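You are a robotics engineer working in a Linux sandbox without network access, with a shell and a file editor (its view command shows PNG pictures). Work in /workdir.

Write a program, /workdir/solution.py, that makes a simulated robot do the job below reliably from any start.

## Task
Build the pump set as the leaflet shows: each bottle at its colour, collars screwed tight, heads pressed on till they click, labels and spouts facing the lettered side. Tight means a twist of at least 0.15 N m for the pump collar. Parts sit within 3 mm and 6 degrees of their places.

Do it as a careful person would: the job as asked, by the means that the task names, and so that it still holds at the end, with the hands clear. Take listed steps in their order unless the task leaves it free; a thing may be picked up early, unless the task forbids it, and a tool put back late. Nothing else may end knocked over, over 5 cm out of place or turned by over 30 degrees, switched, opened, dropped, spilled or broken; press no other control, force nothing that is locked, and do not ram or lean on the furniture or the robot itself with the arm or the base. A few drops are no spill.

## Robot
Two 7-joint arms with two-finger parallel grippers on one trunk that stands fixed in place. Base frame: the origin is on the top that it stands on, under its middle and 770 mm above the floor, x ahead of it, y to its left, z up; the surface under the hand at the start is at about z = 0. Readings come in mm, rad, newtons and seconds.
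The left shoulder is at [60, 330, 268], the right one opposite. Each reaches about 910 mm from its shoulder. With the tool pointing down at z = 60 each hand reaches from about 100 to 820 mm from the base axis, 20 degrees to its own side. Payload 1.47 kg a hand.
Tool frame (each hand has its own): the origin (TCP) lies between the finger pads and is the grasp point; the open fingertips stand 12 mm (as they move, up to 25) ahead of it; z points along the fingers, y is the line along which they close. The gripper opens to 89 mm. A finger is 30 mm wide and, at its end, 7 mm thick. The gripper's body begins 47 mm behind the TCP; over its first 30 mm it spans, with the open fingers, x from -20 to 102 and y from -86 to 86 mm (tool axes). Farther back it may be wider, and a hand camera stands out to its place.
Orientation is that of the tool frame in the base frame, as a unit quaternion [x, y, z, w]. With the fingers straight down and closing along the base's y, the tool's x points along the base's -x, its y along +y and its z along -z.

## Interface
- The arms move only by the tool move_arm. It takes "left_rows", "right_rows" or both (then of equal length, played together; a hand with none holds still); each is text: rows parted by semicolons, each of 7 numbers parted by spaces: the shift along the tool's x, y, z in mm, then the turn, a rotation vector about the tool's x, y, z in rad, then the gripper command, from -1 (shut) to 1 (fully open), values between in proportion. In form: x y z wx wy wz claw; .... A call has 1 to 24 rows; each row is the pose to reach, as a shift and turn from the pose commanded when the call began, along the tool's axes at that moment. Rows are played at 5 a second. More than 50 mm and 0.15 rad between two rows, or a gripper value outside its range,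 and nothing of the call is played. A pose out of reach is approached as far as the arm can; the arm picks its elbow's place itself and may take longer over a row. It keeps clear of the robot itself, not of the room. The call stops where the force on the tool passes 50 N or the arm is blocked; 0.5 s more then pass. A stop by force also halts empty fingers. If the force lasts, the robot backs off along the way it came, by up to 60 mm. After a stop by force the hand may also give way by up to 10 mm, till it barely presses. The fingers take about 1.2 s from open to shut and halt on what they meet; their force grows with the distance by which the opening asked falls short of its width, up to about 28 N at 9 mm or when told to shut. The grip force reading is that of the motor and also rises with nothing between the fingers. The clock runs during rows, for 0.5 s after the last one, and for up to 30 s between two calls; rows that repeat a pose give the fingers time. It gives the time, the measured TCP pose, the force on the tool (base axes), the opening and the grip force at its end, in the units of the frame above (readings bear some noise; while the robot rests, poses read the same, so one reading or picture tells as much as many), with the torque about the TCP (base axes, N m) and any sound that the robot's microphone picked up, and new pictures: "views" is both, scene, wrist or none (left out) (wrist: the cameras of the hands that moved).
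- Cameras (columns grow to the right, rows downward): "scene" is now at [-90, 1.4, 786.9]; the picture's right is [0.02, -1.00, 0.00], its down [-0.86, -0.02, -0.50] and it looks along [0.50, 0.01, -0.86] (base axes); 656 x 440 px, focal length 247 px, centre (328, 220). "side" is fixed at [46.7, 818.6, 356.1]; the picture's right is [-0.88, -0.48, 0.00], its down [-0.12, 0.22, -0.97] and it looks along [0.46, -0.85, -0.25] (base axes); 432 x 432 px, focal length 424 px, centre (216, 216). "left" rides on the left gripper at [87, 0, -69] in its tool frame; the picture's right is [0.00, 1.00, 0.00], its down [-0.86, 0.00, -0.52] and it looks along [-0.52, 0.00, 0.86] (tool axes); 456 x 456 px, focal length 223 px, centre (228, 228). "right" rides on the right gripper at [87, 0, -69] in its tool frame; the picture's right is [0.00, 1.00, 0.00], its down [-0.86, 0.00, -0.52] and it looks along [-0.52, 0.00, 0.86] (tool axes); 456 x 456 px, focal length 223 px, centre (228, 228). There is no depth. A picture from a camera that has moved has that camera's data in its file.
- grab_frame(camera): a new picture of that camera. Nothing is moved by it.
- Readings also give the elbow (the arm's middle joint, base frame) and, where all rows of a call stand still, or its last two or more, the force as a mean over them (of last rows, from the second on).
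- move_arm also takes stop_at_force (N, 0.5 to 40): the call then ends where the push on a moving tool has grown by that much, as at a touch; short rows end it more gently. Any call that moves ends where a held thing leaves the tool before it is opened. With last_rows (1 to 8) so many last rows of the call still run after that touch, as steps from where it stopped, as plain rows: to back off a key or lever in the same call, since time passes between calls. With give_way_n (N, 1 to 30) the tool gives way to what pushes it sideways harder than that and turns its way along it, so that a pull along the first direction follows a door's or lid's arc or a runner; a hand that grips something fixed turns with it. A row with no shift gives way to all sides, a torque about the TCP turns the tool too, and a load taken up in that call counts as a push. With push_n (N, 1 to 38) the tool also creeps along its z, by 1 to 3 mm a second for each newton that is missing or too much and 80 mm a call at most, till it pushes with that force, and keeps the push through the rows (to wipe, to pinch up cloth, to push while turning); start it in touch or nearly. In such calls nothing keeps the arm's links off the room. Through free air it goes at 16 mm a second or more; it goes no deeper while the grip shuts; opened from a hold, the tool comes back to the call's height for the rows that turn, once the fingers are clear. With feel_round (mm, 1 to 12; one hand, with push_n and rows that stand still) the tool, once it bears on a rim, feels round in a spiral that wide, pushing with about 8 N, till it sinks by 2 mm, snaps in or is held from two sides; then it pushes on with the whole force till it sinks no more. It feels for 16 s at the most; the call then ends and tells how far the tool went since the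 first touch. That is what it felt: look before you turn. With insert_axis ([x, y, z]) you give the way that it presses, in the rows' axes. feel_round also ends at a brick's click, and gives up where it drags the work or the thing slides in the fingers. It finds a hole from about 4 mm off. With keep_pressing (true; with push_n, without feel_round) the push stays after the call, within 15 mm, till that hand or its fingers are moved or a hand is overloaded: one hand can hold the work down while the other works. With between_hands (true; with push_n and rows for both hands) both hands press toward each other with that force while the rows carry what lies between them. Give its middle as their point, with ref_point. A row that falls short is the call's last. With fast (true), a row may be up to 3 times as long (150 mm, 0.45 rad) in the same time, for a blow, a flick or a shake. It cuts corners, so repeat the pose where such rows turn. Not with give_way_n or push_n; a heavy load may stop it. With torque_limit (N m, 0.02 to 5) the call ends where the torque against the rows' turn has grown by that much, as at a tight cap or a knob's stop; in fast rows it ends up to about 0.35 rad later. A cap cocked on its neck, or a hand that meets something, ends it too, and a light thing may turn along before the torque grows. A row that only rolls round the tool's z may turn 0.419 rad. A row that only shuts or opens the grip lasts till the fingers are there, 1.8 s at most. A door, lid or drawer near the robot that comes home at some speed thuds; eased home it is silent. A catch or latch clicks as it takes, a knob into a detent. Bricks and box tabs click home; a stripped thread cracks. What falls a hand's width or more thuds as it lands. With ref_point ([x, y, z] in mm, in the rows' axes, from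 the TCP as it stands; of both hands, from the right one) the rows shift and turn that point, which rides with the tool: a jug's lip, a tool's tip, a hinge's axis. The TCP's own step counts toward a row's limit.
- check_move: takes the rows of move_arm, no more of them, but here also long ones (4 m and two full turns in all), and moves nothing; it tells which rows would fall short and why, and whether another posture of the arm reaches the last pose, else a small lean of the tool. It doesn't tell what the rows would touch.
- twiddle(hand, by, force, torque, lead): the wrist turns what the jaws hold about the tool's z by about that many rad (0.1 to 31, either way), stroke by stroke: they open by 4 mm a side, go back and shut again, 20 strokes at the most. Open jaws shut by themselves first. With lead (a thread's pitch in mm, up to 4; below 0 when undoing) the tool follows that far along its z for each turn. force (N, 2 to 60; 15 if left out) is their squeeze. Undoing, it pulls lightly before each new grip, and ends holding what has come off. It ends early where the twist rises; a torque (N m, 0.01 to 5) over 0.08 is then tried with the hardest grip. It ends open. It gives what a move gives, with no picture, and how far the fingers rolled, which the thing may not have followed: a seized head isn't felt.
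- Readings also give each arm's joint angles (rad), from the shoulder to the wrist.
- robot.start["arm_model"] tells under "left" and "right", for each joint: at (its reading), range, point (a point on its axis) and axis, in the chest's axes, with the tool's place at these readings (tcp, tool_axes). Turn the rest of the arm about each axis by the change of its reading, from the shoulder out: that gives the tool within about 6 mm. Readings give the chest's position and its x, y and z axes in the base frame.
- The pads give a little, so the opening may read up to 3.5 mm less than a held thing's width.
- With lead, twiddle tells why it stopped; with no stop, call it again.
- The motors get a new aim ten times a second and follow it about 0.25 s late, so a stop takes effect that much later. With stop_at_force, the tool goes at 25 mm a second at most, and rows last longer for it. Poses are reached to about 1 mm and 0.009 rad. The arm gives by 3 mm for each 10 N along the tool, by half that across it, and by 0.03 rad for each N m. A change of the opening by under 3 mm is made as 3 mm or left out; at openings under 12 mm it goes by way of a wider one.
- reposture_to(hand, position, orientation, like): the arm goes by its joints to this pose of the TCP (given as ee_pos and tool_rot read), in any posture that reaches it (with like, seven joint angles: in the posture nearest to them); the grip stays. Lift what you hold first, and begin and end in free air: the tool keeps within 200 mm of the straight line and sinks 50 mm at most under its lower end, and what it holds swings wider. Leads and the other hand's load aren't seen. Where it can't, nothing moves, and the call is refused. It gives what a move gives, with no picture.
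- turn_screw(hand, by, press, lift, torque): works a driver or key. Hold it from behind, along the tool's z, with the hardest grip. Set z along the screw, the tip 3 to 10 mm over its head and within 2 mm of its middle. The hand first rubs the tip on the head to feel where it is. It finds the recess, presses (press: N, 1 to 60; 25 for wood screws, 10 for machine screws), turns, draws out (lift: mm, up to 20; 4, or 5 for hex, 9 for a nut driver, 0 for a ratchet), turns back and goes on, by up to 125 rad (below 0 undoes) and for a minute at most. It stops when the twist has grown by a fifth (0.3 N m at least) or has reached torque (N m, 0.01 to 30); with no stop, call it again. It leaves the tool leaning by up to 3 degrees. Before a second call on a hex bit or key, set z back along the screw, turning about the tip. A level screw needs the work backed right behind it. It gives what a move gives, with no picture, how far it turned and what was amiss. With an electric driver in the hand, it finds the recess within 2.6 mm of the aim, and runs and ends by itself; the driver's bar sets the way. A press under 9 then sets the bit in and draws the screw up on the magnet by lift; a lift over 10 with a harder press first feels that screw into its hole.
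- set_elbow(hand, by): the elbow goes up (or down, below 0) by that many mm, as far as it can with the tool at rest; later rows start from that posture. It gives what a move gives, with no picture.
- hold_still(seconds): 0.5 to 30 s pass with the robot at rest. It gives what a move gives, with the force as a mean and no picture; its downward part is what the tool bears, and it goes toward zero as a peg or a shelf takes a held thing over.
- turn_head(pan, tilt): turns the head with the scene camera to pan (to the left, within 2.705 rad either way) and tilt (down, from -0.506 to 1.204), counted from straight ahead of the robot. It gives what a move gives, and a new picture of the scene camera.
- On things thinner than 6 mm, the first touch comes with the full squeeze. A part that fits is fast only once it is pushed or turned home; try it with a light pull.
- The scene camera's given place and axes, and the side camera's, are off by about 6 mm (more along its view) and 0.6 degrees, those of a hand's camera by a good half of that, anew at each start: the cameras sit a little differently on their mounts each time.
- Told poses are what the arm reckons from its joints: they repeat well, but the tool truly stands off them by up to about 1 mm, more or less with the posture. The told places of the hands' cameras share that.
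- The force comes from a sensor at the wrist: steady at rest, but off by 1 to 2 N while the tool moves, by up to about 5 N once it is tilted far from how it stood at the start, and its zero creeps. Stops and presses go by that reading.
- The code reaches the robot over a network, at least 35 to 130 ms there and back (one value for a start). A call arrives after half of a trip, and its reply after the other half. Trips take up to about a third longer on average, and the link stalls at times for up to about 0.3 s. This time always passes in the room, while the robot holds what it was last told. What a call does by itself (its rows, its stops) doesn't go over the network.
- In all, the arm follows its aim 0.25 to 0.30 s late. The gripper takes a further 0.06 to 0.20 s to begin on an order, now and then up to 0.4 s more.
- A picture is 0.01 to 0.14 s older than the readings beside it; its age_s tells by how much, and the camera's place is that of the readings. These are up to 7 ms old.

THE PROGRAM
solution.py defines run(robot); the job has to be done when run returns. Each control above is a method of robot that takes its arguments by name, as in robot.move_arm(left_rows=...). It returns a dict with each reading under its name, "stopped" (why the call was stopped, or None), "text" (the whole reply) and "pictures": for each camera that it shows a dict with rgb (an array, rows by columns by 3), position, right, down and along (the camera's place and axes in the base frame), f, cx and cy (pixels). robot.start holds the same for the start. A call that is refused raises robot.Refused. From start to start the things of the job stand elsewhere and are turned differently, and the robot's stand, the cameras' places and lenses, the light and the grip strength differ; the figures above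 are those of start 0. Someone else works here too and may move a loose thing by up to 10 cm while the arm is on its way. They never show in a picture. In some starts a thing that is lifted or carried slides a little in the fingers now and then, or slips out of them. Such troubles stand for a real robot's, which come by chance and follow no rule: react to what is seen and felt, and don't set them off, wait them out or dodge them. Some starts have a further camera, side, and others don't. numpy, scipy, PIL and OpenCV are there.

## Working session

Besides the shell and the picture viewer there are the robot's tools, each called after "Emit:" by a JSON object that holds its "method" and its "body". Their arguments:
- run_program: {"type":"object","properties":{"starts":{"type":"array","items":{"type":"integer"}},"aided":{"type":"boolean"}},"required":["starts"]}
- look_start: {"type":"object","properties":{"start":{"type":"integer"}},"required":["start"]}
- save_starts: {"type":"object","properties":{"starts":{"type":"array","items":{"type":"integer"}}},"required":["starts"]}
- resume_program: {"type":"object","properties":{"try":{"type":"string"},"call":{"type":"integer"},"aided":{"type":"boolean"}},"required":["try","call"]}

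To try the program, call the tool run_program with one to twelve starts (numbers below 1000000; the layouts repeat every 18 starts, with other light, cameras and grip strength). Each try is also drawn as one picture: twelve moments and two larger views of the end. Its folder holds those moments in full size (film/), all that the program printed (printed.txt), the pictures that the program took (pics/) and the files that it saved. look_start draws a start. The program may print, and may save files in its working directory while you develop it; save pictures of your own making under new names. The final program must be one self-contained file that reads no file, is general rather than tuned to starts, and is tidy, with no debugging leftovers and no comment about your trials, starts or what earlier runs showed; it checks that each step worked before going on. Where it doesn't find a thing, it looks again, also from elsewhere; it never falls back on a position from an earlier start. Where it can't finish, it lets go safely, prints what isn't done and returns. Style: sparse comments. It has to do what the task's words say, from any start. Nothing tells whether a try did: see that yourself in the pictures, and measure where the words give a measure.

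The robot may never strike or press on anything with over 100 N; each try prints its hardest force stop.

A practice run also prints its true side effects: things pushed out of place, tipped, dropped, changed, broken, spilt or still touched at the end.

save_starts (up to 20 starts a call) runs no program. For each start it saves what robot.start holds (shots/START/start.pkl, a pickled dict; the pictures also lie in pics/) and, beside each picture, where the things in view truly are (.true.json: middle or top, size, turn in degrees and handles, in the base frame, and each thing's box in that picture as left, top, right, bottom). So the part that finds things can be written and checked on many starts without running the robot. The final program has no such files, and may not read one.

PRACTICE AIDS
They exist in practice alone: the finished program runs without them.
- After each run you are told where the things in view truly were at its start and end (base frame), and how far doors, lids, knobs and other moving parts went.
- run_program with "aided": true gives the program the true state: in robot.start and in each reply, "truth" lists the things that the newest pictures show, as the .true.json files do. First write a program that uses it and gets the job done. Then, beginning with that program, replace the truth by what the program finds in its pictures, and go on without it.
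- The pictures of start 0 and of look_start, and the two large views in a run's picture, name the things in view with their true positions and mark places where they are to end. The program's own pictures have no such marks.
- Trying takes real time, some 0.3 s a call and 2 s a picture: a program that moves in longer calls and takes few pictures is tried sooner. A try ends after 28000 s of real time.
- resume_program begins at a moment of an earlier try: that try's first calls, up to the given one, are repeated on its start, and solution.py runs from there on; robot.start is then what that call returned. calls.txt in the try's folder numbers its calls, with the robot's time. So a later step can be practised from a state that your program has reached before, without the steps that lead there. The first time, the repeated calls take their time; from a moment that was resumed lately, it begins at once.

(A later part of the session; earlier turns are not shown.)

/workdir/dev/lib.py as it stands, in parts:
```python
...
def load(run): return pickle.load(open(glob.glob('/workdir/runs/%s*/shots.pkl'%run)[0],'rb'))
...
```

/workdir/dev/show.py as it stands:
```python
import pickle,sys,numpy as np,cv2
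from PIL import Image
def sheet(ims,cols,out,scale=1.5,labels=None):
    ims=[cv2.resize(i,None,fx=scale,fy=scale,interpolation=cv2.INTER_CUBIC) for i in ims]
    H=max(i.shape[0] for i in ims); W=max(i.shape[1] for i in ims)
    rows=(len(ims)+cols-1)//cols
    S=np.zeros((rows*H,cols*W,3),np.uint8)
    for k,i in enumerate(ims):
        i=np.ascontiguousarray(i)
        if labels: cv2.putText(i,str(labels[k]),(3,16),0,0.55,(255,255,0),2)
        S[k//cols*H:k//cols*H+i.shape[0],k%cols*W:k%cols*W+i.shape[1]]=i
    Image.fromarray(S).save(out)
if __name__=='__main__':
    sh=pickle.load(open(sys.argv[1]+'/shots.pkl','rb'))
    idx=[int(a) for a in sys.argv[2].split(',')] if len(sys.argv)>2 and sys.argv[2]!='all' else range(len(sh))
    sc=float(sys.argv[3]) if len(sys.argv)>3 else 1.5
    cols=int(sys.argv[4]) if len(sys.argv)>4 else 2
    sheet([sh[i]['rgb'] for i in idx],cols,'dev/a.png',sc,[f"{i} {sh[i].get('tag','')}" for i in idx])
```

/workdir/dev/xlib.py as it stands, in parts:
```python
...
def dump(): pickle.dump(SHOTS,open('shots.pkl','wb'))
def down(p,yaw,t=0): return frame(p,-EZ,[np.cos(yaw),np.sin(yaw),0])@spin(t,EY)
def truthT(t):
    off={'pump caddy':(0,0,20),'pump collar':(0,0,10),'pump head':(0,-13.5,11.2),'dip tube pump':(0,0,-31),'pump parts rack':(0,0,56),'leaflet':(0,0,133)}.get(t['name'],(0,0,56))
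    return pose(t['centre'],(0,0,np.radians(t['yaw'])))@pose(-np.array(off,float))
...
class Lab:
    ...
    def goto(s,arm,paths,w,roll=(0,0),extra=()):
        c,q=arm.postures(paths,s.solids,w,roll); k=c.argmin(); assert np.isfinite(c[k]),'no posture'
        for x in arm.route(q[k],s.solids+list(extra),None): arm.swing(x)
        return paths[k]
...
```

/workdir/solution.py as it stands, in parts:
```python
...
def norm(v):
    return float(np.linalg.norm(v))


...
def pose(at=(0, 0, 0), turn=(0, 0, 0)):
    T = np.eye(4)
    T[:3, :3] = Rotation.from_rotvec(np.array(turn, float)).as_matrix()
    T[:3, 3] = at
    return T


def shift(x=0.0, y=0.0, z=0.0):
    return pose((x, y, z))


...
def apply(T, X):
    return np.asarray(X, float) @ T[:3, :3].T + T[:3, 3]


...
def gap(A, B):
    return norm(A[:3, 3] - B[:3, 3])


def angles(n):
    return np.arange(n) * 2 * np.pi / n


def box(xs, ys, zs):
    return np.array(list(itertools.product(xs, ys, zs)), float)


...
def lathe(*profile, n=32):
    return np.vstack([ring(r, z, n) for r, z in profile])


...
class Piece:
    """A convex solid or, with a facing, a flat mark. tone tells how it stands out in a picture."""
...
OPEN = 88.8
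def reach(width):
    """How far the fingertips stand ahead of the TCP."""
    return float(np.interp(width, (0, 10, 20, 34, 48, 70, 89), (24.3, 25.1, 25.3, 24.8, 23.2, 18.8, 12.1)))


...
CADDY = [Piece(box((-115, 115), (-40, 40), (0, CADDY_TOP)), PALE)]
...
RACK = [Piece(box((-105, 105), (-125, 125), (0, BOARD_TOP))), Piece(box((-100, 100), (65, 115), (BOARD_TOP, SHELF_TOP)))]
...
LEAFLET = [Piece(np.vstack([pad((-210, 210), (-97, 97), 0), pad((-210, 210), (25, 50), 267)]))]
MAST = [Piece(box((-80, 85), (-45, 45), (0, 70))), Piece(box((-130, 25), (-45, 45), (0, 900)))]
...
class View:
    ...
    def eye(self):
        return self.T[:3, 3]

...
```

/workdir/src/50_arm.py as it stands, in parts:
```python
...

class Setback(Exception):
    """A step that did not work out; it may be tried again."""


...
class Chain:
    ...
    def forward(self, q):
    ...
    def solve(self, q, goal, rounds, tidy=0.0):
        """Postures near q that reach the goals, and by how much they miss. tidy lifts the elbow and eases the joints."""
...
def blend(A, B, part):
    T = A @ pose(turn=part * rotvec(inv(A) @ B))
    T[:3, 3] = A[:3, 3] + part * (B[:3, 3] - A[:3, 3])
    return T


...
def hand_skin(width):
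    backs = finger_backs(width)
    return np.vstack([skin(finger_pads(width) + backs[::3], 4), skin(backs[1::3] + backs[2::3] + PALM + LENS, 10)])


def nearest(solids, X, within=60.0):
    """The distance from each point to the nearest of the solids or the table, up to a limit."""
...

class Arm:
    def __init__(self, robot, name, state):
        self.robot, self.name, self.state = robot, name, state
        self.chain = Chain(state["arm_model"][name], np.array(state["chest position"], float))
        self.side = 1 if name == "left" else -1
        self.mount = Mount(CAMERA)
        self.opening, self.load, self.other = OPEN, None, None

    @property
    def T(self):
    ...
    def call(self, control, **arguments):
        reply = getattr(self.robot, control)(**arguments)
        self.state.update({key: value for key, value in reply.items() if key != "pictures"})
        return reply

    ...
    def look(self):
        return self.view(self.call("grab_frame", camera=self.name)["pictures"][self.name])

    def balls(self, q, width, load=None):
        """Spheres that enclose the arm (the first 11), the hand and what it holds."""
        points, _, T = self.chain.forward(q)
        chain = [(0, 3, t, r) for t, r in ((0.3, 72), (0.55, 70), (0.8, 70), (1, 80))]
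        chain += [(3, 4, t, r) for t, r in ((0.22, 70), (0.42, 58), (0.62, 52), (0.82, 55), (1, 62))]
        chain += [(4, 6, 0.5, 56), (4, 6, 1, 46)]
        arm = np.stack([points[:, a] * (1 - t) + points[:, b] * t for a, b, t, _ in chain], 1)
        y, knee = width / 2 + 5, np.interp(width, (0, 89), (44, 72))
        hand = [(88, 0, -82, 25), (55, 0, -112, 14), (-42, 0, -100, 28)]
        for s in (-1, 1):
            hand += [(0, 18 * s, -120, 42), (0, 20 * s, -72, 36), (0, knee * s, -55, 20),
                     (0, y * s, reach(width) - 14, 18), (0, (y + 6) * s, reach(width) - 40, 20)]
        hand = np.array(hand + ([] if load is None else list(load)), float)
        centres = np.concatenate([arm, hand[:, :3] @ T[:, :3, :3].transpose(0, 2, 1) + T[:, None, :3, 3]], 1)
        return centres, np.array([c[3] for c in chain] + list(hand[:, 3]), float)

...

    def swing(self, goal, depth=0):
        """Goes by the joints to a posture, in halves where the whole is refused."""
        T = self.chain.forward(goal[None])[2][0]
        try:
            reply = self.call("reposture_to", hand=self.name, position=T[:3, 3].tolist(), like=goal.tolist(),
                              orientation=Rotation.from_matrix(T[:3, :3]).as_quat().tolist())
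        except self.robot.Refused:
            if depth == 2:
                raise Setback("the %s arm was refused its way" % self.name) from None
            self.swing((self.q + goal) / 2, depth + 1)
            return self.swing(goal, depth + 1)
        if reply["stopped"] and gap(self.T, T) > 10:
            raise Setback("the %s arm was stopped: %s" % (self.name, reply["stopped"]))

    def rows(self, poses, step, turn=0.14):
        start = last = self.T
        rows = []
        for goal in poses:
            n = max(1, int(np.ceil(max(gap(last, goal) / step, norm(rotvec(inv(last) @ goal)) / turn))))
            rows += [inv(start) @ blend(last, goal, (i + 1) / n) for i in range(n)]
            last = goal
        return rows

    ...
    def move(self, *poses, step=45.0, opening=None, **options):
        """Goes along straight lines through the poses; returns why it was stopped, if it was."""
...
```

View /workdir/start0/pics/000_scene.png

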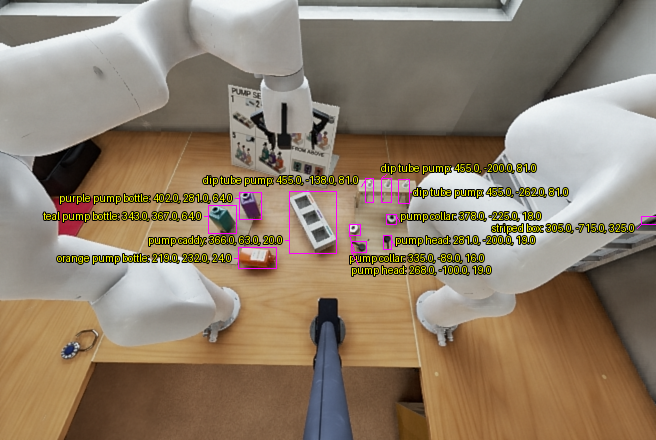

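```bash
cd /workdir && python3 dev/show.py runs/014_start9 0,1,2,3,4,5,6,7 1.0 4 && python3 - <<'E'
import pickle
sh=pickle.load(open('runs/014_start9/shots.pkl','rb'))
print([(i,s['cam'],s['tag']) for i,s in enumerate(sh)])
print(sh[0]['truth'][0])
E
tail -c 3000 runs/014_start9/printed.txt
```

```text
[(0, 'left', 'survey'), (1, 'left', 'survey'), (2, 'left', 'survey'), (3, 'left', 'survey'), (4, 'right', 'survey'), (5, 'right', 'survey'), (6, 'right', 'survey'), (7, 'right', 'survey'), (8, 'right', 'cal'), (9, 'right', 'cal'), (10, 'right', 'cal'), (11, 'right', 'close'), (12, 'right', 'close'), (13, 'right', 'close'), (14, 'right', 'close'), (15, 'right', 'close'), (16, 'left', 'cal'), (17, 'left', 'cal'), (18, 'left', 'cal'), (19, 'left', 'close'), (20, 'left', 'close'), (21, 'left', 'close')]
{'name': 'pump caddy', 'centre': [329.0, -22.0, 20.0], 'size': [230.0, 80.0, 40.0], 'yaw': -140.0, 'tilt': 0, 'foot_top_z': [0.0, 40.0]}
MOVED ('hair roller', (350.0, -654.0, 133.0)) [300.0, -654.0, 133.0] 14.6
MOVED ('hair roller', (300.0, -654.0, 133.0)) [350.0, -654.0, 133.0] 17.3
setback no free way for the right arm [ 283. -243.  104.] -1.2288057858028005
MOVED ('hair roller', (350.0, -654.0, 133.0)) [300.0, -654.0, 133.0] 41.5
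no view [ 263. -452.   94.] -2.1418670962484194
no view [ 263. -452.   94.] -0.5418670962484192
no view [ 263. -452.   94.] 1.0581329037515808
[{'name': 'leaflet', 'centre': [684.0, 18.0, 133.0], 'size': [420.0, 193.0, 265.0], 'yaw': -101.0, 'tilt': 0, 'foot_top_z': [0.0, 265.0]}, {'name': 'pump caddy', 'centre': [329.0, -22.0, 20.0], 'size': [230.0, 80.0, 40.0], 'yaw': -140.0, 'tilt': 0, 'foot_top_z': [0.0, 40.0]}, {'name': 'teal pump bottle', 'centre': [362.0, 249.0, 64.0], 'size': [48.0, 48.0, 112.0], 'yaw': 41.0, 'tilt': 0, 'foot_top_z': [8.0, 120.0]}, {'name': 'dip tube pump', 'centre': [457.0, -241.0, 81.0], 'size': [24.0, 24.0, 134.0], 'yaw': -89.0, 'tilt': 0, 'foot_top_z': [14.0, 148.0]}, {'name': 'purple pump bottle', 'centre': [490.0, 273.0, 64.0], 'size': [48.0, 48.0, 112.0], 'yaw': -122.0, 'tilt': 0, 'foot_top_z': [8.0, 120.0]}, {'name': 'dip tube pump', 'centre': [457.0, -303.0, 81.0], 'size': [24.0, 24.0, 134.0], 'yaw': -89.0, 'tilt': 0, 'foot_top_z': [14.0, 148.0]}, {'name': 'orange pump bottle', 'centre': [173.0, 156.0, 24.0], 'size': [48.0, 48.0, 112.0], 'yaw': 20.0, 'tilt': 90, 'foot_top_z': [0.0, 48.0]}, {'name': 'dip tube pump', 'centre': [458.0, -365.0, 81.0], 'size': [24.0, 24.0, 134.0], 'yaw': -89.0, 'tilt': 0, 'foot_top_z': [14.0, 148.0]}, {'name': 'pump collar', 'centre': [381.0, -229.0, 18.0], 'size': [34.0, 34.0, 20.0], 'yaw': 88.0, 'tilt': 0, 'foot_top_z': [8.0, 28.0]}, {'name': 'pump head', 'centre': [283.0, -243.0, 19.0], 'size': [25.0, 52.0, 22.0], 'yaw': -89.0, 'tilt': 0, 'foot_top_z': [8.0, 31.0]}, {'name': 'pump collar', 'centre': [385.0, -342.0, 18.0], 'size': [34.0, 34.0, 20.0], 'yaw': 84.0, 'tilt': 0, 'foot_top_z': [8.0, 28.0]}, {'name': 'pump head', 'centre': [270.0, -148.0, 11.0], 'size': [25.0, 52.0, 22.0], 'yaw': -137.0, 'tilt': 180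, 'foot_top_z': [0.0, 23.0]}, {'name': 'pump collar', 'centre': [405.0, -396.0, 18.0], 'size': [34.0, 34.0, 20.0], 'yaw': -171.0, 'tilt': 0, 'foot_top_z': [8.0, 28.0]}, {'name': 'pump head', 'centre': [263.0, -452.0, 9.0], 'size': [25.0, 52.0, 22.0], 'yaw': -5.0, 'tilt': 90, 'foot_top_z': [-9.0, 27.0]}, {'name': 'bottle board', 'centre': [381.0, 246.0, 4.0], 'size': [100.0, 270.0, 8.0], 'yaw': -86.0, 'tilt': 0, 'foot_top_z': [0.0, 8.0]}, {'name': 'pump parts rack', 'centre': [367.0, -304.0, 56.0], 'size': [210.0, 250.0, 112.0], 'yaw': -89.0, 'tilt': 0, 'foot_top_z': [0.0, 112.0]}, {'name': 'hair roller', 'centre': [300.0, -654.0, 133.0], 'size': [40.0, 40.0, 60.0], 'yaw': -180.0, 'tilt': 0, 'foot_top_z': [103.0, 163.0]}]
```

View /workdir/dev/a.png

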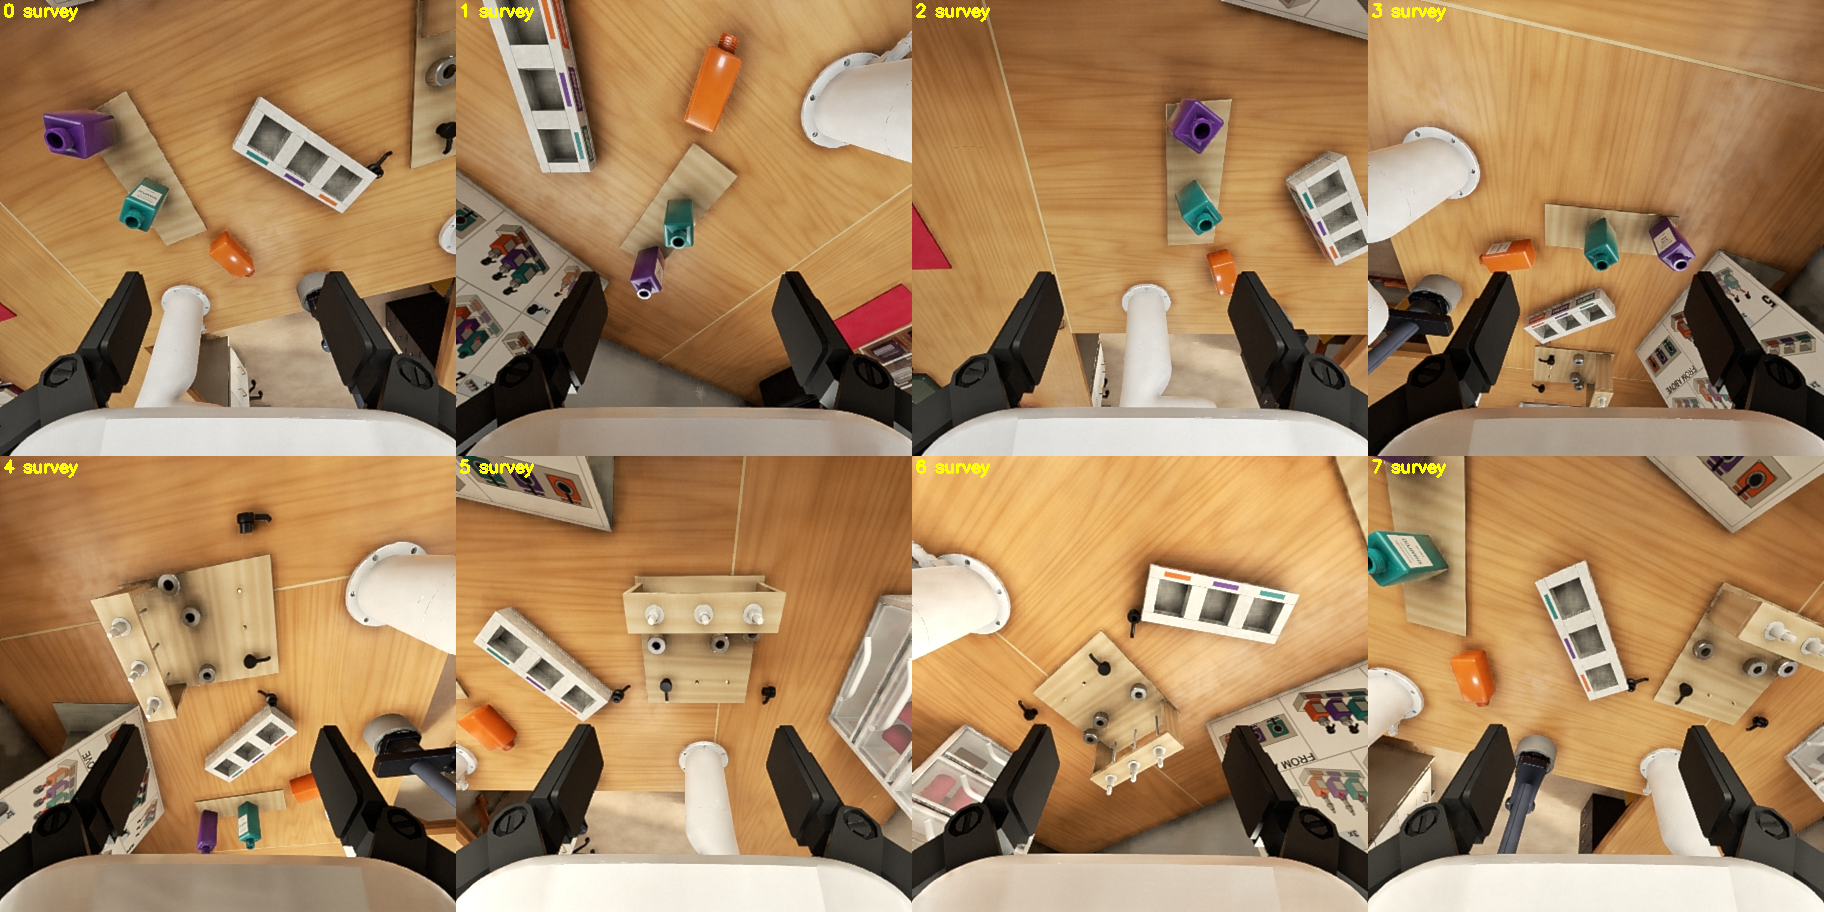

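```bash
cd /workdir && python3 - <<'E'
s=open('src/50_arm.py').read()
a=s.index('    def balls(self')
b=s.index('    def swing(self')
new='''    def balls(self, q, width, load=()):
        """Spheres that enclose the arm (the first 11), the hand and what it holds."""
        points, _, T = self.chain.forward(q)
        chain = [(0, 3, t, r) for t, r in ((0.3, 72), (0.55, 70), (0.8, 70), (1, 80))]
        chain += [(3, 4, t, r) for t, r in ((0.22, 70), (0.42, 58), (0.62, 52), (0.82, 55), (1, 62))]
        chain += [(4, 6, 0.5, 56), (4, 6, 1, 46)]
        arm = np.stack([points[:, a] * (1 - t) + points[:, b] * t for a, b, t, _ in chain], 1)
        y, knee = width / 2 + 5, np.interp(width, (0, 89), (44, 72))
        hand = [(88, 0, -82, 25), (55, 0, -112, 14), (-42, 0, -100, 28)]
        for s in (-1, 1):
            hand += [(0, 18 * s, -120, 42), (0, 20 * s, -72, 36), (0, knee * s, -55, 20),
                     (0, y * s, reach(width) - 14, 18), (0, (y + 6) * s, reach(width) - 40, 20)]
        hand = np.array(hand + [(*point, 5) for point in load], float)
        centres = np.concatenate([arm, hand[:, :3] @ T[:, :3, :3].transpose(0, 2, 1) + T[:, None, :3, 3]], 1)
        return centres, np.array([c[3] for c in chain] + list(hand[:, 3]), float)

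    def room(self, q, solids, width, load=(), aloft=False):
        """The room in each posture to the things, the feet and the other arm; aloft, the hand's room counts too."""
        centres, radii = self.balls(q, width, load)
        count = len(radii) if aloft else 11
        room = (nearest(solids, centres[:, :count], 140) - radii[:count]).min(1)
        if aloft:
            room = np.minimum(room, (centres[:, 4:, 2] - radii[4:]).min(1) - CRUISE + 30)
        for arm, first in ((self, 7), (self.other, 0)):
            offset = centres[:, first:] - arm.chain.points[0]
            offset[..., 2] = np.maximum(offset[..., 2], 0)
            bulge = np.interp(centres[:, first:, 2], (130, 220), (48, 62))
            room = np.minimum(room, (np.linalg.norm(offset, axis=2) - bulge - radii[first:]).min(1))
        theirs, sizes = self.other.balls(self.other.q[None], self.other.width)
        apart = np.linalg.norm(centres[:, :count, None] - theirs, axis=3) - radii[:count, None] - sizes
        return np.minimum(room, apart.min((1, 2)))

    def postures(self, paths, solids, width, load=(), roll=(0, 0)):
        """For each path of tool poses: the cost of the best posture that can follow it, and that posture above its start.

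        roll is how far the tool must be free to turn about its z at the path's end.
        """
        paths = np.array([[above(path[0], load), *path] for path in paths])
        chain, shoulder = self.chain, self.chain.points[0]
        seeds = np.array([(0, -0.3, 0, 2.2, j5, j6, j7) for j7 in (-2, 0, 2)
                          for j5, j6 in ((0, 1.2), (1.4, 1), (-1.4, 1), (2.6, -1), (-2.6, -1))], float)
        goals = np.repeat(paths[:, -1], len(seeds), 0)
        q = np.tile(seeds, (len(paths), 1))
        way = goals[:, :3, 3] - 200 * goals[:, :3, 2] - shoulder
        q[:, 0] = np.arctan2(way[:, 1], way[:, 0]) * chain.axes[0, 2]
        q, miss = chain.solve(q, goals, 45, tidy=0.5)
        alive = np.flatnonzero(miss < 1)
        costs, starts = np.full(len(goals), np.inf), q.copy()
        if len(alive):
            q = q[alive]
            _, axes, T = chain.forward(q)
            sense = (axes[:, 6] * T[:, :3, 2]).sum(1)
            margin = np.min([chain.margin(q + np.outer(sense * r, np.eye(7)[6])) for r in roll], 0)
            room, worst = self.room(q, solids, width), np.zeros(len(q))
            for k in range(paths.shape[1] - 1, 0, -1):
                for part in (0.34, 0.67, 1):
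                    goal = np.array([blend(path[k], path[k - 1], part) for path in paths])[alive // len(seeds)]
                    q, miss = chain.solve(q, goal, 5)
                    margin, worst = np.minimum(margin, chain.margin(q)), np.maximum(worst, miss)
                room = np.minimum(room, self.room(q, solids, width, load, aloft=k == 1))
            elbow = chain.forward(q)[0][:, 3, 2]
            cost = (0.12 * np.abs(q - self.q).max(1) + 5 * np.maximum(0.4 - margin, 0) + np.maximum(25 - room, 0) / 15
                    + np.maximum(540 - elbow, 0) / 100 + 1.0 * (np.abs(q[:, 4]) > 2) + 0.2 * np.abs(q[:, 2]))
            costs[alive] = np.where((worst < 1.5) & (margin > 0.1) & (room > 2), cost, np.inf)
            starts[alive] = q
        best = costs.reshape(len(paths), -1).argmin(1) + len(seeds) * np.arange(len(paths))
        return costs[best], starts[best]

    def route(self, goal, solids, load):
        """Postures to pass on the way to the goal, high over the table."""
        start, chain = self.q, self.chain
        ends = self.room(np.array([start, goal]), solids, self.width, load, aloft=True)

        def lack(stops):
            q = np.vstack([np.linspace(a, b, int(np.abs(a - b).max() / 0.05) + 2) for a, b in zip(stops, stops[1:])])
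            need = np.minimum(ends[0] + 40 * np.abs(q - start).max(1), ends[1] + 40 * np.abs(q - goal).max(1))
            return (np.minimum(need - 3, 20) - self.room(q, solids, self.width, load, aloft=True)).max()

        def raised(q, level):
            T = chain.forward(q[None])[2][0]
            return chain.solve(q[None], (shift(z=max(level - T[2, 3], 0)) @ T)[None], 12)[0][0]

        def routes():
            random = np.random.default_rng(0)
            middle = (start + goal) / 2
            yield [start, goal]
            for level in (280, 340, 400):
                yield [start, raised(middle, level), goal]
                yield [start, raised(start, level), raised(middle, level), raised(goal, level), goal]
            for _ in range(200):
                level = random.uniform(250, 420)
                aside = np.clip(middle + random.normal(0, random.uniform(0.2, 0.9), 7), chain.low + 0.2, chain.high - 0.2)
                yield [start, raised(start, level), raised(aside, level), raised(goal, level), goal]

        least, best = np.inf, None
        for stops in routes():
            least, best = min((least, best), (lack(stops), stops), key=lambda pair: pair[0])
            if least <= 0:
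                break
        if least > 18:
            raise Setback("no free way for the %s arm" % self.name)
        for k in range(len(best) - 2, 0, -1):
            if lack(best[:k] + best[k + 1:]) <= max(least, 0):
                del best[k]
        return best[1:]

    def travel(self, goal, solids):
        """Rises, then swings to a posture."""
        load = () if self.load is None else self.load.corners()
        high = above(self.T, load)
        if gap(high, self.T) > 5:
            self.move(high)
        if np.abs(goal - self.q).max() > 0.01:
            for stop in self.route(goal, solids, load):
                self.swing(stop)

'''
s=s[:a]+new+s[b:]
a=s.index('    def swing(self'); b=s.index('    def rows(self')
s=s[:a]+'''    def swing(self, goal, depth=0):
        """Goes by the joints to a posture, in halves where the whole would bow too far or is refused."""
        way = self.chain.forward(np.linspace(self.q, goal, 15))[2]
        T, at = way[-1], way[:, :3, 3]
        bow = np.linalg.norm(at - np.linspace(at[0], at[-1], 15), axis=1).max()
        reply = None
        if bow < 170 and at[:, 2].min() > min(at[0, 2], at[-1, 2]) - 40:
            try:
                reply = self.call("reposture_to", hand=self.name, position=at[-1].tolist(), like=goal.tolist(),
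                                  orientation=Rotation.from_matrix(T[:3, :3]).as_quat().tolist())
            except self.robot.Refused:
                pass
        if reply is None:
            if depth == 3:
                raise Setback("the %s arm was refused its way" % self.name)
            self.swing((self.q + goal) / 2, depth + 1)
            self.swing(goal, depth + 1)
        elif reply["stopped"] and gap(self.T, T) > 10:
            raise Setback("the %s arm was stopped: %s" % (self.name, reply["stopped"]))

'''+s[b:]
s=s.replace('''class Arm:
''','''def above(T, load=()):
    """The pose raised till wrist, hand and load are higher than all that stands on the table."""
    X = np.vstack([lathe((22, 26), (90, -50), (65, -270), n=12), box((106,), (-16, 16), (-64, -100)), *load])
    return shift(z=max(CRUISE - apply(T, X)[:, 2].min(), 0)) @ T


class Arm:
''')
s=s.replace('''class Setback(Exception):''','''CRUISE = 200.0


class Setback(Exception):''')
open('src/50_arm.py','w').write(s)

x=open('dev/xlib.py').read()
x=x.replace('''        c,q=arm.postures(paths,s.solids,w,roll); k=c.argmin(); assert np.isfinite(c[k]),'no posture'
        for x in arm.route(q[k],s.solids+list(extra),None): arm.swing(x)''','''        c,q=arm.postures(paths,s.solids,w,roll=roll); k=c.argmin(); assert np.isfinite(c[k]),'no posture'
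        arm.travel(q[k],s.solids+list(extra))''')
open('dev/xlib.py','w').write(x)
E
cat > dev/e9.py <<'E'
def main(robot):
    lab=Lab(robot); L,R,goto=lab.L,lab.R,lab.goto
    side=([Piece(box((100,700),(-1000,-480),(0,400)))],np.eye(4))
    lab.solids=[(MAST,np.eye(4)),([Piece(box((430,900),(-480,700),(0,275)))],np.eye(4)),side]
    known={}
    def note():
        for t in robot.truth:
            if not any(w in t['name'] for w in('pump','leaflet','board')):
                known[(t['name'],0)]=t; continue
            key=[k for k in known if k[0]==t['name'] and (t['name'] not in('pump head','pump collar','dip tube pump') or norm(np.array(k[1])-t['centre'])<15)]
            for k in key:
                if norm(np.array(k[1])-t['centre'])>4: print('MOVED',k,t['centre'],lab.st['t'])
                del known[k]
            known[(t['name'],tuple(t['centre']))]=t
    robot.tag='survey'
    for arm,spots in ((L,[(380,90,-20),(270,190,-140),(440,340,0),(330,400,100)]),(R,[(320,-340,-100),(440,-280,0),(260,-120,140),(380,-20,20)])):
        for x,y,a in spots:
            goto(arm,[[down((x,y,330),np.radians(a))]],OPEN); arm.look(); note()
    get=lambda n:[t for t in known.values() if n in t['name']]
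    ry=get('rack')[0]['centre'][1]
    side=([Piece(box((100,700),(-1000,min(ry-230,-480)),(0,400)))],np.eye(4))
    lab.solids=[(MAST,np.eye(4)),side,(RACK+[Piece(box((-75,75),(78,102),(112,148)))],truthT(get('rack')[0]))]+[(LEAFLET,truthT(t)) for t in get('leaflet')]
    for t in get('pump bottle'): lab.solids.append(([Piece(box((-45,45),(-45,45),(-t['centre'][2],t['centre'][2]-4)))],pose(t['centre'])))
    lab.solids.append((CADDY,truthT(get('caddy')[0])))
    for t in get('pump head')+get('pump collar'): lab.solids.append(([Piece(box((-25,25),(-25,25),(-10,16)))],pose(t['centre'])))
    def around(arm,at,sweep):
        v=np.array(at)-arm.chain.points[0]; out=np.arctan2(v[1],v[0])
        opts=[(dz,d,sw) for dz in(0,40,80) for d in(0,-.6,.6,-1.2,1.2) for sw in (sweep,sweep/2)]
        paths=[[down(np.array(at)+(0,0,dz),out+d+k*sw) for k in(-1,-.5,0,.5,1)] for dz,d,sw in opts]
        room=np.array([nearest(lab.solids,np.vstack([apply(T,hand_skin(OPEN)[::3]) for T in p])).min() for p in paths])
        ok=np.flatnonzero(room>15)
        if not len(ok): print('no room',at); return
        c,q=arm.postures([paths[i] for i in ok],lab.solids,OPEN); c=c+np.array([opts[i][0]/60+.3*abs(opts[i][1])+(sweep-opts[i][2]) for i in ok])
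        k=c.argmin()
        if not np.isfinite(c[k]): print('no view',at); return
        try: arm.travel(q[k],lab.solids)
        except Setback as e: print('setback',e,at); return
        p=paths[ok[k]]
        if abs(q[k][4])>2 or ok[k]: print(arm.name,np.round(at),opts[ok[k]],round(c[k],1),q[k].round(1))
        for ps in (p[:1],p[1:3],p[3:]):
            arm.move(*ps); arm.look(); note()
    for arm in (R,L):
        robot.tag='cal'; around(arm,np.array(get('caddy')[0]['centre'])+(0,0,130),2.1)
        robot.tag='close'
        if arm is R:
            for t in get('pump head')+get('pump collar'):
                if t['tilt']>5 or t['centre'][2]<17: around(arm,np.array(t['centre'])+(0,0,85),1.4)
            goto(R,[[down((300,-340,330),a)] for a in angles(12)],OPEN)
        else:
            for t in get('pump bottle'):
                if t['tilt']>5 or t['centre'][0]<230: around(arm,np.array([*t['centre'][:2],t['centre'][2]*2+50]),1.6)
    pickle.dump(list(known.values()),open('known.pkl','wb'))
    print('others',[(t['name'],t['centre']) for k,t in known.items() if k[1]==0])
E
cat src/*.py dev/xlib.py dev/e9.py > solution.py; python3 -c "import solution"
```

```text
(no output)
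```

Emit:
{"method": "run_program", "body": {"starts": [18,20,21,22,25,31], "aided": true}}

```text
start 18: the program ran to its end; ended at 105 s after 67 calls; force stops 0; side effects: none; picture: runs/015_start18/film.png
truly, at the start (base frame, mm): pump caddy middle [366.0, 63.0, 20.0], turned 28.0 degrees; teal pump bottle middle [343.0, 367.0, 64.0], turned 156.0 degrees; dip tube pump middle [455.0, -138.0, 81.0], turned -90.0 degrees; purple pump bottle middle [402.0, 281.0, 64.0], turned -161.0 degrees; dip tube pump middle [455.0, -200.0, 81.0], turned -90.0 degrees; orange pump bottle middle [219.0, 232.0, 24.0], turned 175.0 degrees; dip tube pump middle [455.0, -262.0, 81.0], turned -90.0 degrees; pump collar middle [335.0, -89.0, 16.0], turned 161.0 degrees; pump head middle [268.0, -100.0, 19.0], turned 149.0 degrees; pump collar middle [378.0, -225.0, 18.0], turned -25.0 degrees; pump head middle [281.0, -200.0, 19.0], turned -90.0 degrees; pump collar middle [378.0, -313.0, 16.0], turned -7.0 degrees; pump head middle [264.0, -353.0, 11.0], turned 56.0 degrees; leaflet middle [674.0, 187.0, 133.0], turned -107.0 degrees; pump parts rack middle [365.0, -200.0, 56.0], turned -90.0 degrees; bottle board middle [339.0, 332.0, 4.0], turned -99.0 degrees
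truly, at the end (base frame, mm): pump caddy middle [366.0, 63.0, 20.0], turned 28.0 degrees; teal pump bottle middle [343.0, 367.0, 64.0], turned 156.0 degrees; dip tube pump middle [455.0, -138.0, 81.0], turned -90.0 degrees; purple pump bottle middle [402.0, 281.0, 64.0], turned -161.0 degrees; dip tube pump middle [455.0, -200.0, 81.0], turned -90.0 degrees; orange pump bottle middle [219.0, 232.0, 24.0], turned 175.0 degrees; dip tube pump middle [455.0, -262.0, 81.0], turned -90.0 degrees; pump collar middle [335.0, -89.0, 16.0], turned 161.0 degrees; pump head middle [268.0, -100.0, 19.0], turned 149.0 degrees; pump collar middle [378.0, -225.0, 18.0], turned -25.0 degrees; pump head middle [281.0, -200.0, 19.0], turned -90.0 degrees; pump collar middle [378.0, -313.0, 16.0], turned -7.0 degrees; pump head middle [264.0, -353.0, 11.0], turned 56.0 degrees; bottle board middle [339.0, 332.0, 4.0], turned -99.0 degrees; hair roller middle [300.0, -554.0, 133.0], turned 180.0 degrees; hair roller middle [250.0, -554.0, 133.0], turned 180.0 degrees
right [ 264. -353.   96.] (40, 1.2, 1.4) 3.7 [-0.7 -1.1  0.4  2.8  0.4  1.5 -0.3]
right [ 378. -313.  101.] (40, 0, 0.7) 1.6 [-0.1 -0.5  0.2  2.5  0.1  1.1  0.6]
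left [219. 232.  98.] (0, 0, 0.8) 3.5 [-0.4 -0.6  0.6  2.5 -2.8 -1.2  1.8]
others [('hair roller', [250.0, -554.0, 133.0])]

start 20: the program ran to its end; ended at 109 s after 69 calls; force stops 0; side effects: none; picture: runs/015_start20/film.png
truly, at the start (base frame, mm): pump caddy middle [275.0, 108.0, 20.0], turned -131.0 degrees; teal pump bottle middle [305.0, 380.0, 64.0], turned -90.0 degrees; dip tube pump middle [405.0, -138.0, 81.0], turned -90.0 degrees; purple pump bottle middle [433.0, 383.0, 64.0], turned -89.0 degrees; dip tube pump middle [405.0, -200.0, 81.0], turned -90.0 degrees; orange pump bottle middle [183.0, 388.0, 64.0], turned -94.0 degrees; dip tube pump middle [405.0, -262.0, 81.0], turned -90.0 degrees; pump collar middle [290.0, -88.0, 16.0], turned 45.0 degrees; pump head middle [134.0, -119.0, 11.0], turned -19.0 degrees; pump collar middle [296.0, -244.0, 18.0], turned -123.0 degrees; pump head middle [231.0, -200.0, 19.0], turned -90.0 degrees; pump collar middle [287.0, -313.0, 16.0], turned -144.0 degrees; pump head middle [197.0, -259.0, 19.0], turned 150.0 degrees; pump parts rack middle [315.0, -200.0, 56.0], turned -90.0 degrees; leaflet middle [590.0, 69.0, 133.0], turned -80.0 degrees; bottle board middle [305.0, 380.0, 4.0], turned -90.0 degrees
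truly, at the end (base frame, mm): pump caddy middle [275.0, 108.0, 20.0], turned -131.0 degrees; teal pump bottle middle [305.0, 380.0, 64.0], turned -90.0 degrees; dip tube pump middle [405.0, -138.0, 81.0], turned -90.0 degrees; purple pump bottle middle [433.0, 383.0, 64.0], turned -89.0 degrees; dip tube pump middle [405.0, -200.0, 81.0], turned -90.0 degrees; orange pump bottle middle [183.0, 388.0, 64.0], turned -94.0 degrees; dip tube pump middle [405.0, -262.0, 81.0], turned -90.0 degrees; pump collar middle [290.0, -88.0, 16.0], turned 45.0 degrees; pump head middle [134.0, -119.0, 11.0], turned -19.0 degrees; pump collar middle [296.0, -244.0, 18.0], turned -123.0 degrees; pump head middle [231.0, -200.0, 19.0], turned -90.0 degrees; pump collar middle [287.0, -313.0, 16.0], turned -144.0 degrees; pump head middle [197.0, -259.0, 19.0], turned 150.0 degrees; bottle board middle [305.0, 380.0, 4.0], turned -90.0 degrees; hair roller middle [300.0, -554.0, 133.0], turned -180.0 degrees; hair roller middle [250.0, -554.0, 133.0], turned -180.0 degrees
right [ 134. -119.   96.] (0, 1.2, 0.7) 3.6 [-0.2 -0.8  0.9  2.4 -2.5 -1.3  1.7]
left [183. 388. 178.] (80, 0, 0.8) 4.5 [ 0.1 -1.4 -0.3  2.8 -0.3  1.8 -0.3]
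others [('hair roller', [250.0, -554.0, 133.0])]

start 21: the program ran to its end; ended at 84 s after 50 calls; force stops 0; side effects: none; picture: runs/015_start21/film.png
truly, at the start (base frame, mm): pump caddy middle [276.0, 51.0, 20.0], turned 38.0 degrees; teal pump bottle middle [315.0, 329.0, 64.0], turned 24.0 degrees; dip tube pump middle [411.0, -177.0, 81.0], turned -85.0 degrees; purple pump bottle middle [440.0, 299.0, 64.0], turned -111.0 degrees; dip tube pump middle [417.0, -239.0, 81.0], turned -85.0 degrees; orange pump bottle middle [197.0, 219.0, 61.0], turned 131.0 degrees; dip tube pump middle [423.0, -301.0, 81.0], turned -85.0 degrees; pump collar middle [360.0, -172.0, 18.0], turned 122.0 degrees; pump head middle [189.0, -164.0, 19.0], turned -129.0 degrees; pump collar middle [337.0, -266.0, 18.0], turned -19.0 degrees; pump head middle [282.0, -235.0, 19.0], turned 1.0 degrees; pump collar middle [329.0, -362.0, 15.0], turned 145.0 degrees; pump head middle [229.0, -333.0, 19.0], turned -127.0 degrees; leaflet middle [633.0, 132.0, 133.0], turned -76.0 degrees; pump parts rack middle [328.0, -248.0, 56.0], turned -85.0 degrees; hair roller middle [300.0, -604.0, 133.0], turned 180.0 degrees
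truly, at the end (base frame, mm): pump caddy middle [276.0, 51.0, 20.0], turned 38.0 degrees; teal pump bottle middle [315.0, 329.0, 64.0], turned 24.0 degrees; dip tube pump middle [411.0, -177.0, 81.0], turned -85.0 degrees; purple pump bottle middle [440.0, 299.0, 64.0], turned -111.0 degrees; dip tube pump middle [417.0, -239.0, 81.0], turned -85.0 degrees; orange pump bottle middle [197.0, 219.0, 61.0], turned 131.0 degrees; dip tube pump middle [423.0, -301.0, 81.0], turned -85.0 degrees; pump collar middle [360.0, -172.0, 18.0], turned 122.0 degrees; pump head middle [189.0, -164.0, 19.0], turned -129.0 degrees; pump collar middle [337.0, -266.0, 18.0], turned -19.0 degrees; pump head middle [282.0, -235.0, 19.0], turned 1.0 degrees; pump collar middle [329.0, -362.0, 15.0], turned 145.0 degrees; pump head middle [229.0, -333.0, 19.0], turned -127.0 degrees; bottle board middle [322.0, 291.0, 4.0], turned -88.0 degrees; pump parts rack middle [328.0, -248.0, 56.0], turned -85.0 degrees; hair roller middle [300.0, -604.0, 133.0], turned 180.0 degrees
right [ 329. -362.  100.] (0, 1.2, 1.4) 1.7 [-0.6 -0.8  0.4  2.6  0.3  1.2 -0.1]
others [('hair roller', [300.0, -604.0, 133.0])]

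start 22: the program ran to its end; ended at 76 s after 46 calls; force stops 0; side effects: none; picture: runs/015_start22/film.png
truly, at the start (base frame, mm): pump caddy middle [352.0, 43.0, 20.0], turned 120.0 degrees; teal pump bottle middle [349.0, 281.0, 64.0], turned 2.0 degrees; dip tube pump middle [468.0, -162.0, 81.0], turned -89.0 degrees; purple pump bottle middle [448.0, 267.0, 64.0], turned -90.0 degrees; dip tube pump middle [470.0, -224.0, 81.0], turned -89.0 degrees; orange pump bottle middle [261.0, 327.0, 64.0], turned -81.0 degrees; dip tube pump middle [471.0, -286.0, 81.0], turned -89.0 degrees; pump collar middle [394.0, -160.0, 18.0], turned -134.0 degrees; pump head middle [277.0, -164.0, 19.0], turned -89.0 degrees; pump collar middle [367.0, -237.0, 18.0], turned -62.0 degrees; pump head middle [240.0, -258.0, 8.0], turned -45.0 degrees; pump collar middle [386.0, -288.0, 18.0], turned -89.0 degrees; pump head middle [284.0, -302.0, 19.0], turned -18.0 degrees; pump parts rack middle [380.0, -226.0, 56.0], turned -89.0 degrees; leaflet middle [637.0, -43.0, 133.0], turned -92.0 degrees; bottle board middle [325.0, 301.0, 4.0], turned -90.0 degrees
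truly, at the end (base frame, mm): pump caddy middle [352.0, 43.0, 20.0], turned 120.0 degrees; teal pump bottle middle [349.0, 281.0, 64.0], turned 2.0 degrees; dip tube pump middle [468.0, -162.0, 81.0], turned -89.0 degrees; purple pump bottle middle [448.0, 267.0, 64.0], turned -90.0 degrees; dip tube pump middle [470.0, -224.0, 81.0], turned -89.0 degrees; orange pump bottle middle [261.0, 327.0, 64.0], turned -81.0 degrees; dip tube pump middle [471.0, -286.0, 81.0], turned -89.0 degrees; pump collar middle [394.0, -160.0, 18.0], turned -134.0 degrees; pump head middle [277.0, -164.0, 19.0], turned -89.0 degrees; pump collar middle [367.0, -237.0, 18.0], turned -62.0 degrees; pump head middle [240.0, -258.0, 8.0], turned -45.0 degrees; pump collar middle [386.0, -288.0, 18.0], turned -89.0 degrees; pump head middle [284.0, -302.0, 19.0], turned -18.0 degrees; bottle board middle [325.0, 301.0, 4.0], turned -90.0 degrees; leaflet middle [637.0, -43.0, 133.0], turned -92.0 degrees; pump parts rack middle [380.0, -226.0, 56.0], turned -89.0 degrees
right [ 240. -258.   93.] (0, 0.6, 0.7) 3.6 [-0.9 -0.7  0.8  2.5 -2.6 -1.3  2.4]
others [('hair roller', [250.0, -604.0, 133.0])]

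start 25: the program ran to its end; ended at 92 s after 57 calls; force stops 0; side effects: none; picture: runs/015_start25/film.png
truly, at the start (base frame, mm): pump caddy middle [341.0, 119.0, 20.0], turned -12.0 degrees; teal pump bottle middle [314.0, 377.0, 64.0], turned 25.0 degrees; dip tube pump middle [391.0, -137.0, 81.0], turned -86.0 degrees; purple pump bottle middle [516.0, 415.0, 24.0], turned 29.0 degrees; dip tube pump middle [396.0, -199.0, 81.0], turned -86.0 degrees; orange pump bottle middle [188.0, 361.0, 64.0], turned 71.0 degrees; dip tube pump middle [400.0, -260.0, 81.0], turned -86.0 degrees; pump collar middle [335.0, -109.0, 18.0], turned -118.0 degrees; pump head middle [201.0, -47.0, 11.0], turned -79.0 degrees; pump collar middle [285.0, -223.0, 18.0], turned 38.0 degrees; pump head middle [206.0, -205.0, 19.0], turned 66.0 degrees; pump collar middle [289.0, -310.0, 18.0], turned 112.0 degrees; pump head middle [212.0, -322.0, 19.0], turned -6.0 degrees; pump parts rack middle [306.0, -205.0, 56.0], turned -86.0 degrees; leaflet middle [637.0, 153.0, 133.0], turned -81.0 degrees; bottle board middle [320.0, 341.0, 4.0], turned -83.0 degrees
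truly, at the end (base frame, mm): pump caddy middle [341.0, 119.0, 20.0], turned -12.0 degrees; teal pump bottle middle [314.0, 377.0, 64.0], turned 25.0 degrees; dip tube pump middle [391.0, -137.0, 81.0], turned -86.0 degrees; purple pump bottle middle [516.0, 415.0, 24.0], turned 29.0 degrees; dip tube pump middle [396.0, -199.0, 81.0], turned -86.0 degrees; orange pump bottle middle [188.0, 361.0, 64.0], turned 71.0 degrees; dip tube pump middle [400.0, -260.0, 81.0], turned -86.0 degrees; pump collar middle [335.0, -109.0, 18.0], turned -118.0 degrees; pump head middle [201.0, -47.0, 11.0], turned -79.0 degrees; pump collar middle [285.0, -223.0, 18.0], turned 38.0 degrees; pump head middle [206.0, -205.0, 19.0], turned 66.0 degrees; pump collar middle [289.0, -310.0, 18.0], turned 112.0 degrees; pump head middle [212.0, -322.0, 19.0], turned -6.0 degrees; bottle board middle [320.0, 341.0, 4.0], turned -83.0 degrees; hair roller middle [300.0, -554.0, 133.0], turned 180.0 degrees; hair roller middle [250.0, -554.0, 133.0], turned 180.0 degrees
left [516. 415.  98.] (80, 0.6, 1.6) 1.9 [-0.2 -0.   0.1  2.1  0.   1.1 -1. ]
left [188. 361. 178.] (80, 0, 0.8) 4.8 [ 0.4 -1.4 -0.3  2.8 -0.3  1.8 -0.3]
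others [('hair roller', [250.0, -554.0, 133.0])]

start 31: the program ran to its end; ended at 79 s after 51 calls; force stops 0; side effects: none; picture: runs/015_start31/film.png
truly, at the start (base frame, mm): pump caddy middle [260.0, 206.0, 20.0], turned -159.0 degrees; teal pump bottle middle [262.0, 363.0, 64.0], turned 141.0 degrees; dip tube pump middle [312.0, -79.0, 81.0], turned -90.0 degrees; purple pump bottle middle [342.0, 378.0, 64.0], turned -137.0 degrees; dip tube pump middle [312.0, -141.0, 81.0], turned -90.0 degrees; orange pump bottle middle [166.0, 426.0, 64.0], turned -99.0 degrees; dip tube pump middle [312.0, -203.0, 81.0], turned -90.0 degrees; pump collar middle [239.0, -31.0, 16.0], turned -142.0 degrees; pump head middle [166.0, -30.0, 19.0], turned -180.0 degrees; pump collar middle [182.0, -188.0, 18.0], turned -179.0 degrees; pump head middle [130.0, -123.0, 19.0], turned -33.0 degrees; pump collar middle [250.0, -229.0, 18.0], turned 148.0 degrees; pump head middle [172.0, -238.0, 19.0], turned 81.0 degrees; leaflet middle [560.0, 155.0, 133.0], turned -92.0 degrees; pump parts rack middle [222.0, -141.0, 56.0], turned -90.0 degrees; bottle board middle [264.0, 392.0, 4.0], turned -87.0 degrees
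truly, at the end (base frame, mm): pump caddy middle [260.0, 206.0, 20.0], turned -159.0 degrees; teal pump bottle middle [262.0, 363.0, 64.0], turned 141.0 degrees; dip tube pump middle [312.0, -79.0, 81.0], turned -90.0 degrees; purple pump bottle middle [342.0, 378.0, 64.0], turned -137.0 degrees; dip tube pump middle [312.0, -141.0, 81.0], turned -90.0 degrees; orange pump bottle middle [166.0, 426.0, 64.0], turned -99.0 degrees; dip tube pump middle [312.0, -203.0, 81.0], turned -90.0 degrees; pump collar middle [239.0, -31.0, 16.0], turned -142.0 degrees; pump head middle [166.0, -30.0, 19.0], turned -180.0 degrees; pump collar middle [182.0, -188.0, 18.0], turned -179.0 degrees; pump head middle [130.0, -123.0, 19.0], turned -33.0 degrees; pump collar middle [250.0, -229.0, 18.0], turned 148.0 degrees; pump head middle [172.0, -238.0, 19.0], turned 81.0 degrees; hair roller middle [250.0, -504.0, 133.0], turned 180.0 degrees; bottle board middle [264.0, 392.0, 4.0], turned -87.0 degrees; hair roller middle [200.0, -504.0, 133.0], turned 180.0 degrees
right [260. 206. 150.] (0, 0, 1.05) 1.4 [ 1.5  0.4 -0.3  1.6  0.1  1.2  1. ]
right [239. -31. 101.] (80, 0, 1.4) 1.7 [ 0.7 -0.4  0.3  2.4  0.1  1.1  1.3]
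left [260. 206. 150.] (0, 0.6, 2.1) 2.4 [ 1.4 -1.1 -0.6  2.7 -0.5  1.5 -0.9]
left [166. 426. 178.] (80, 0, 0.8) 4.3 [-0.1 -1.4 -0.3  2.8 -0.3  1.7 -0.3]
others [('hair roller', [200.0, -504.0, 133.0])]
```

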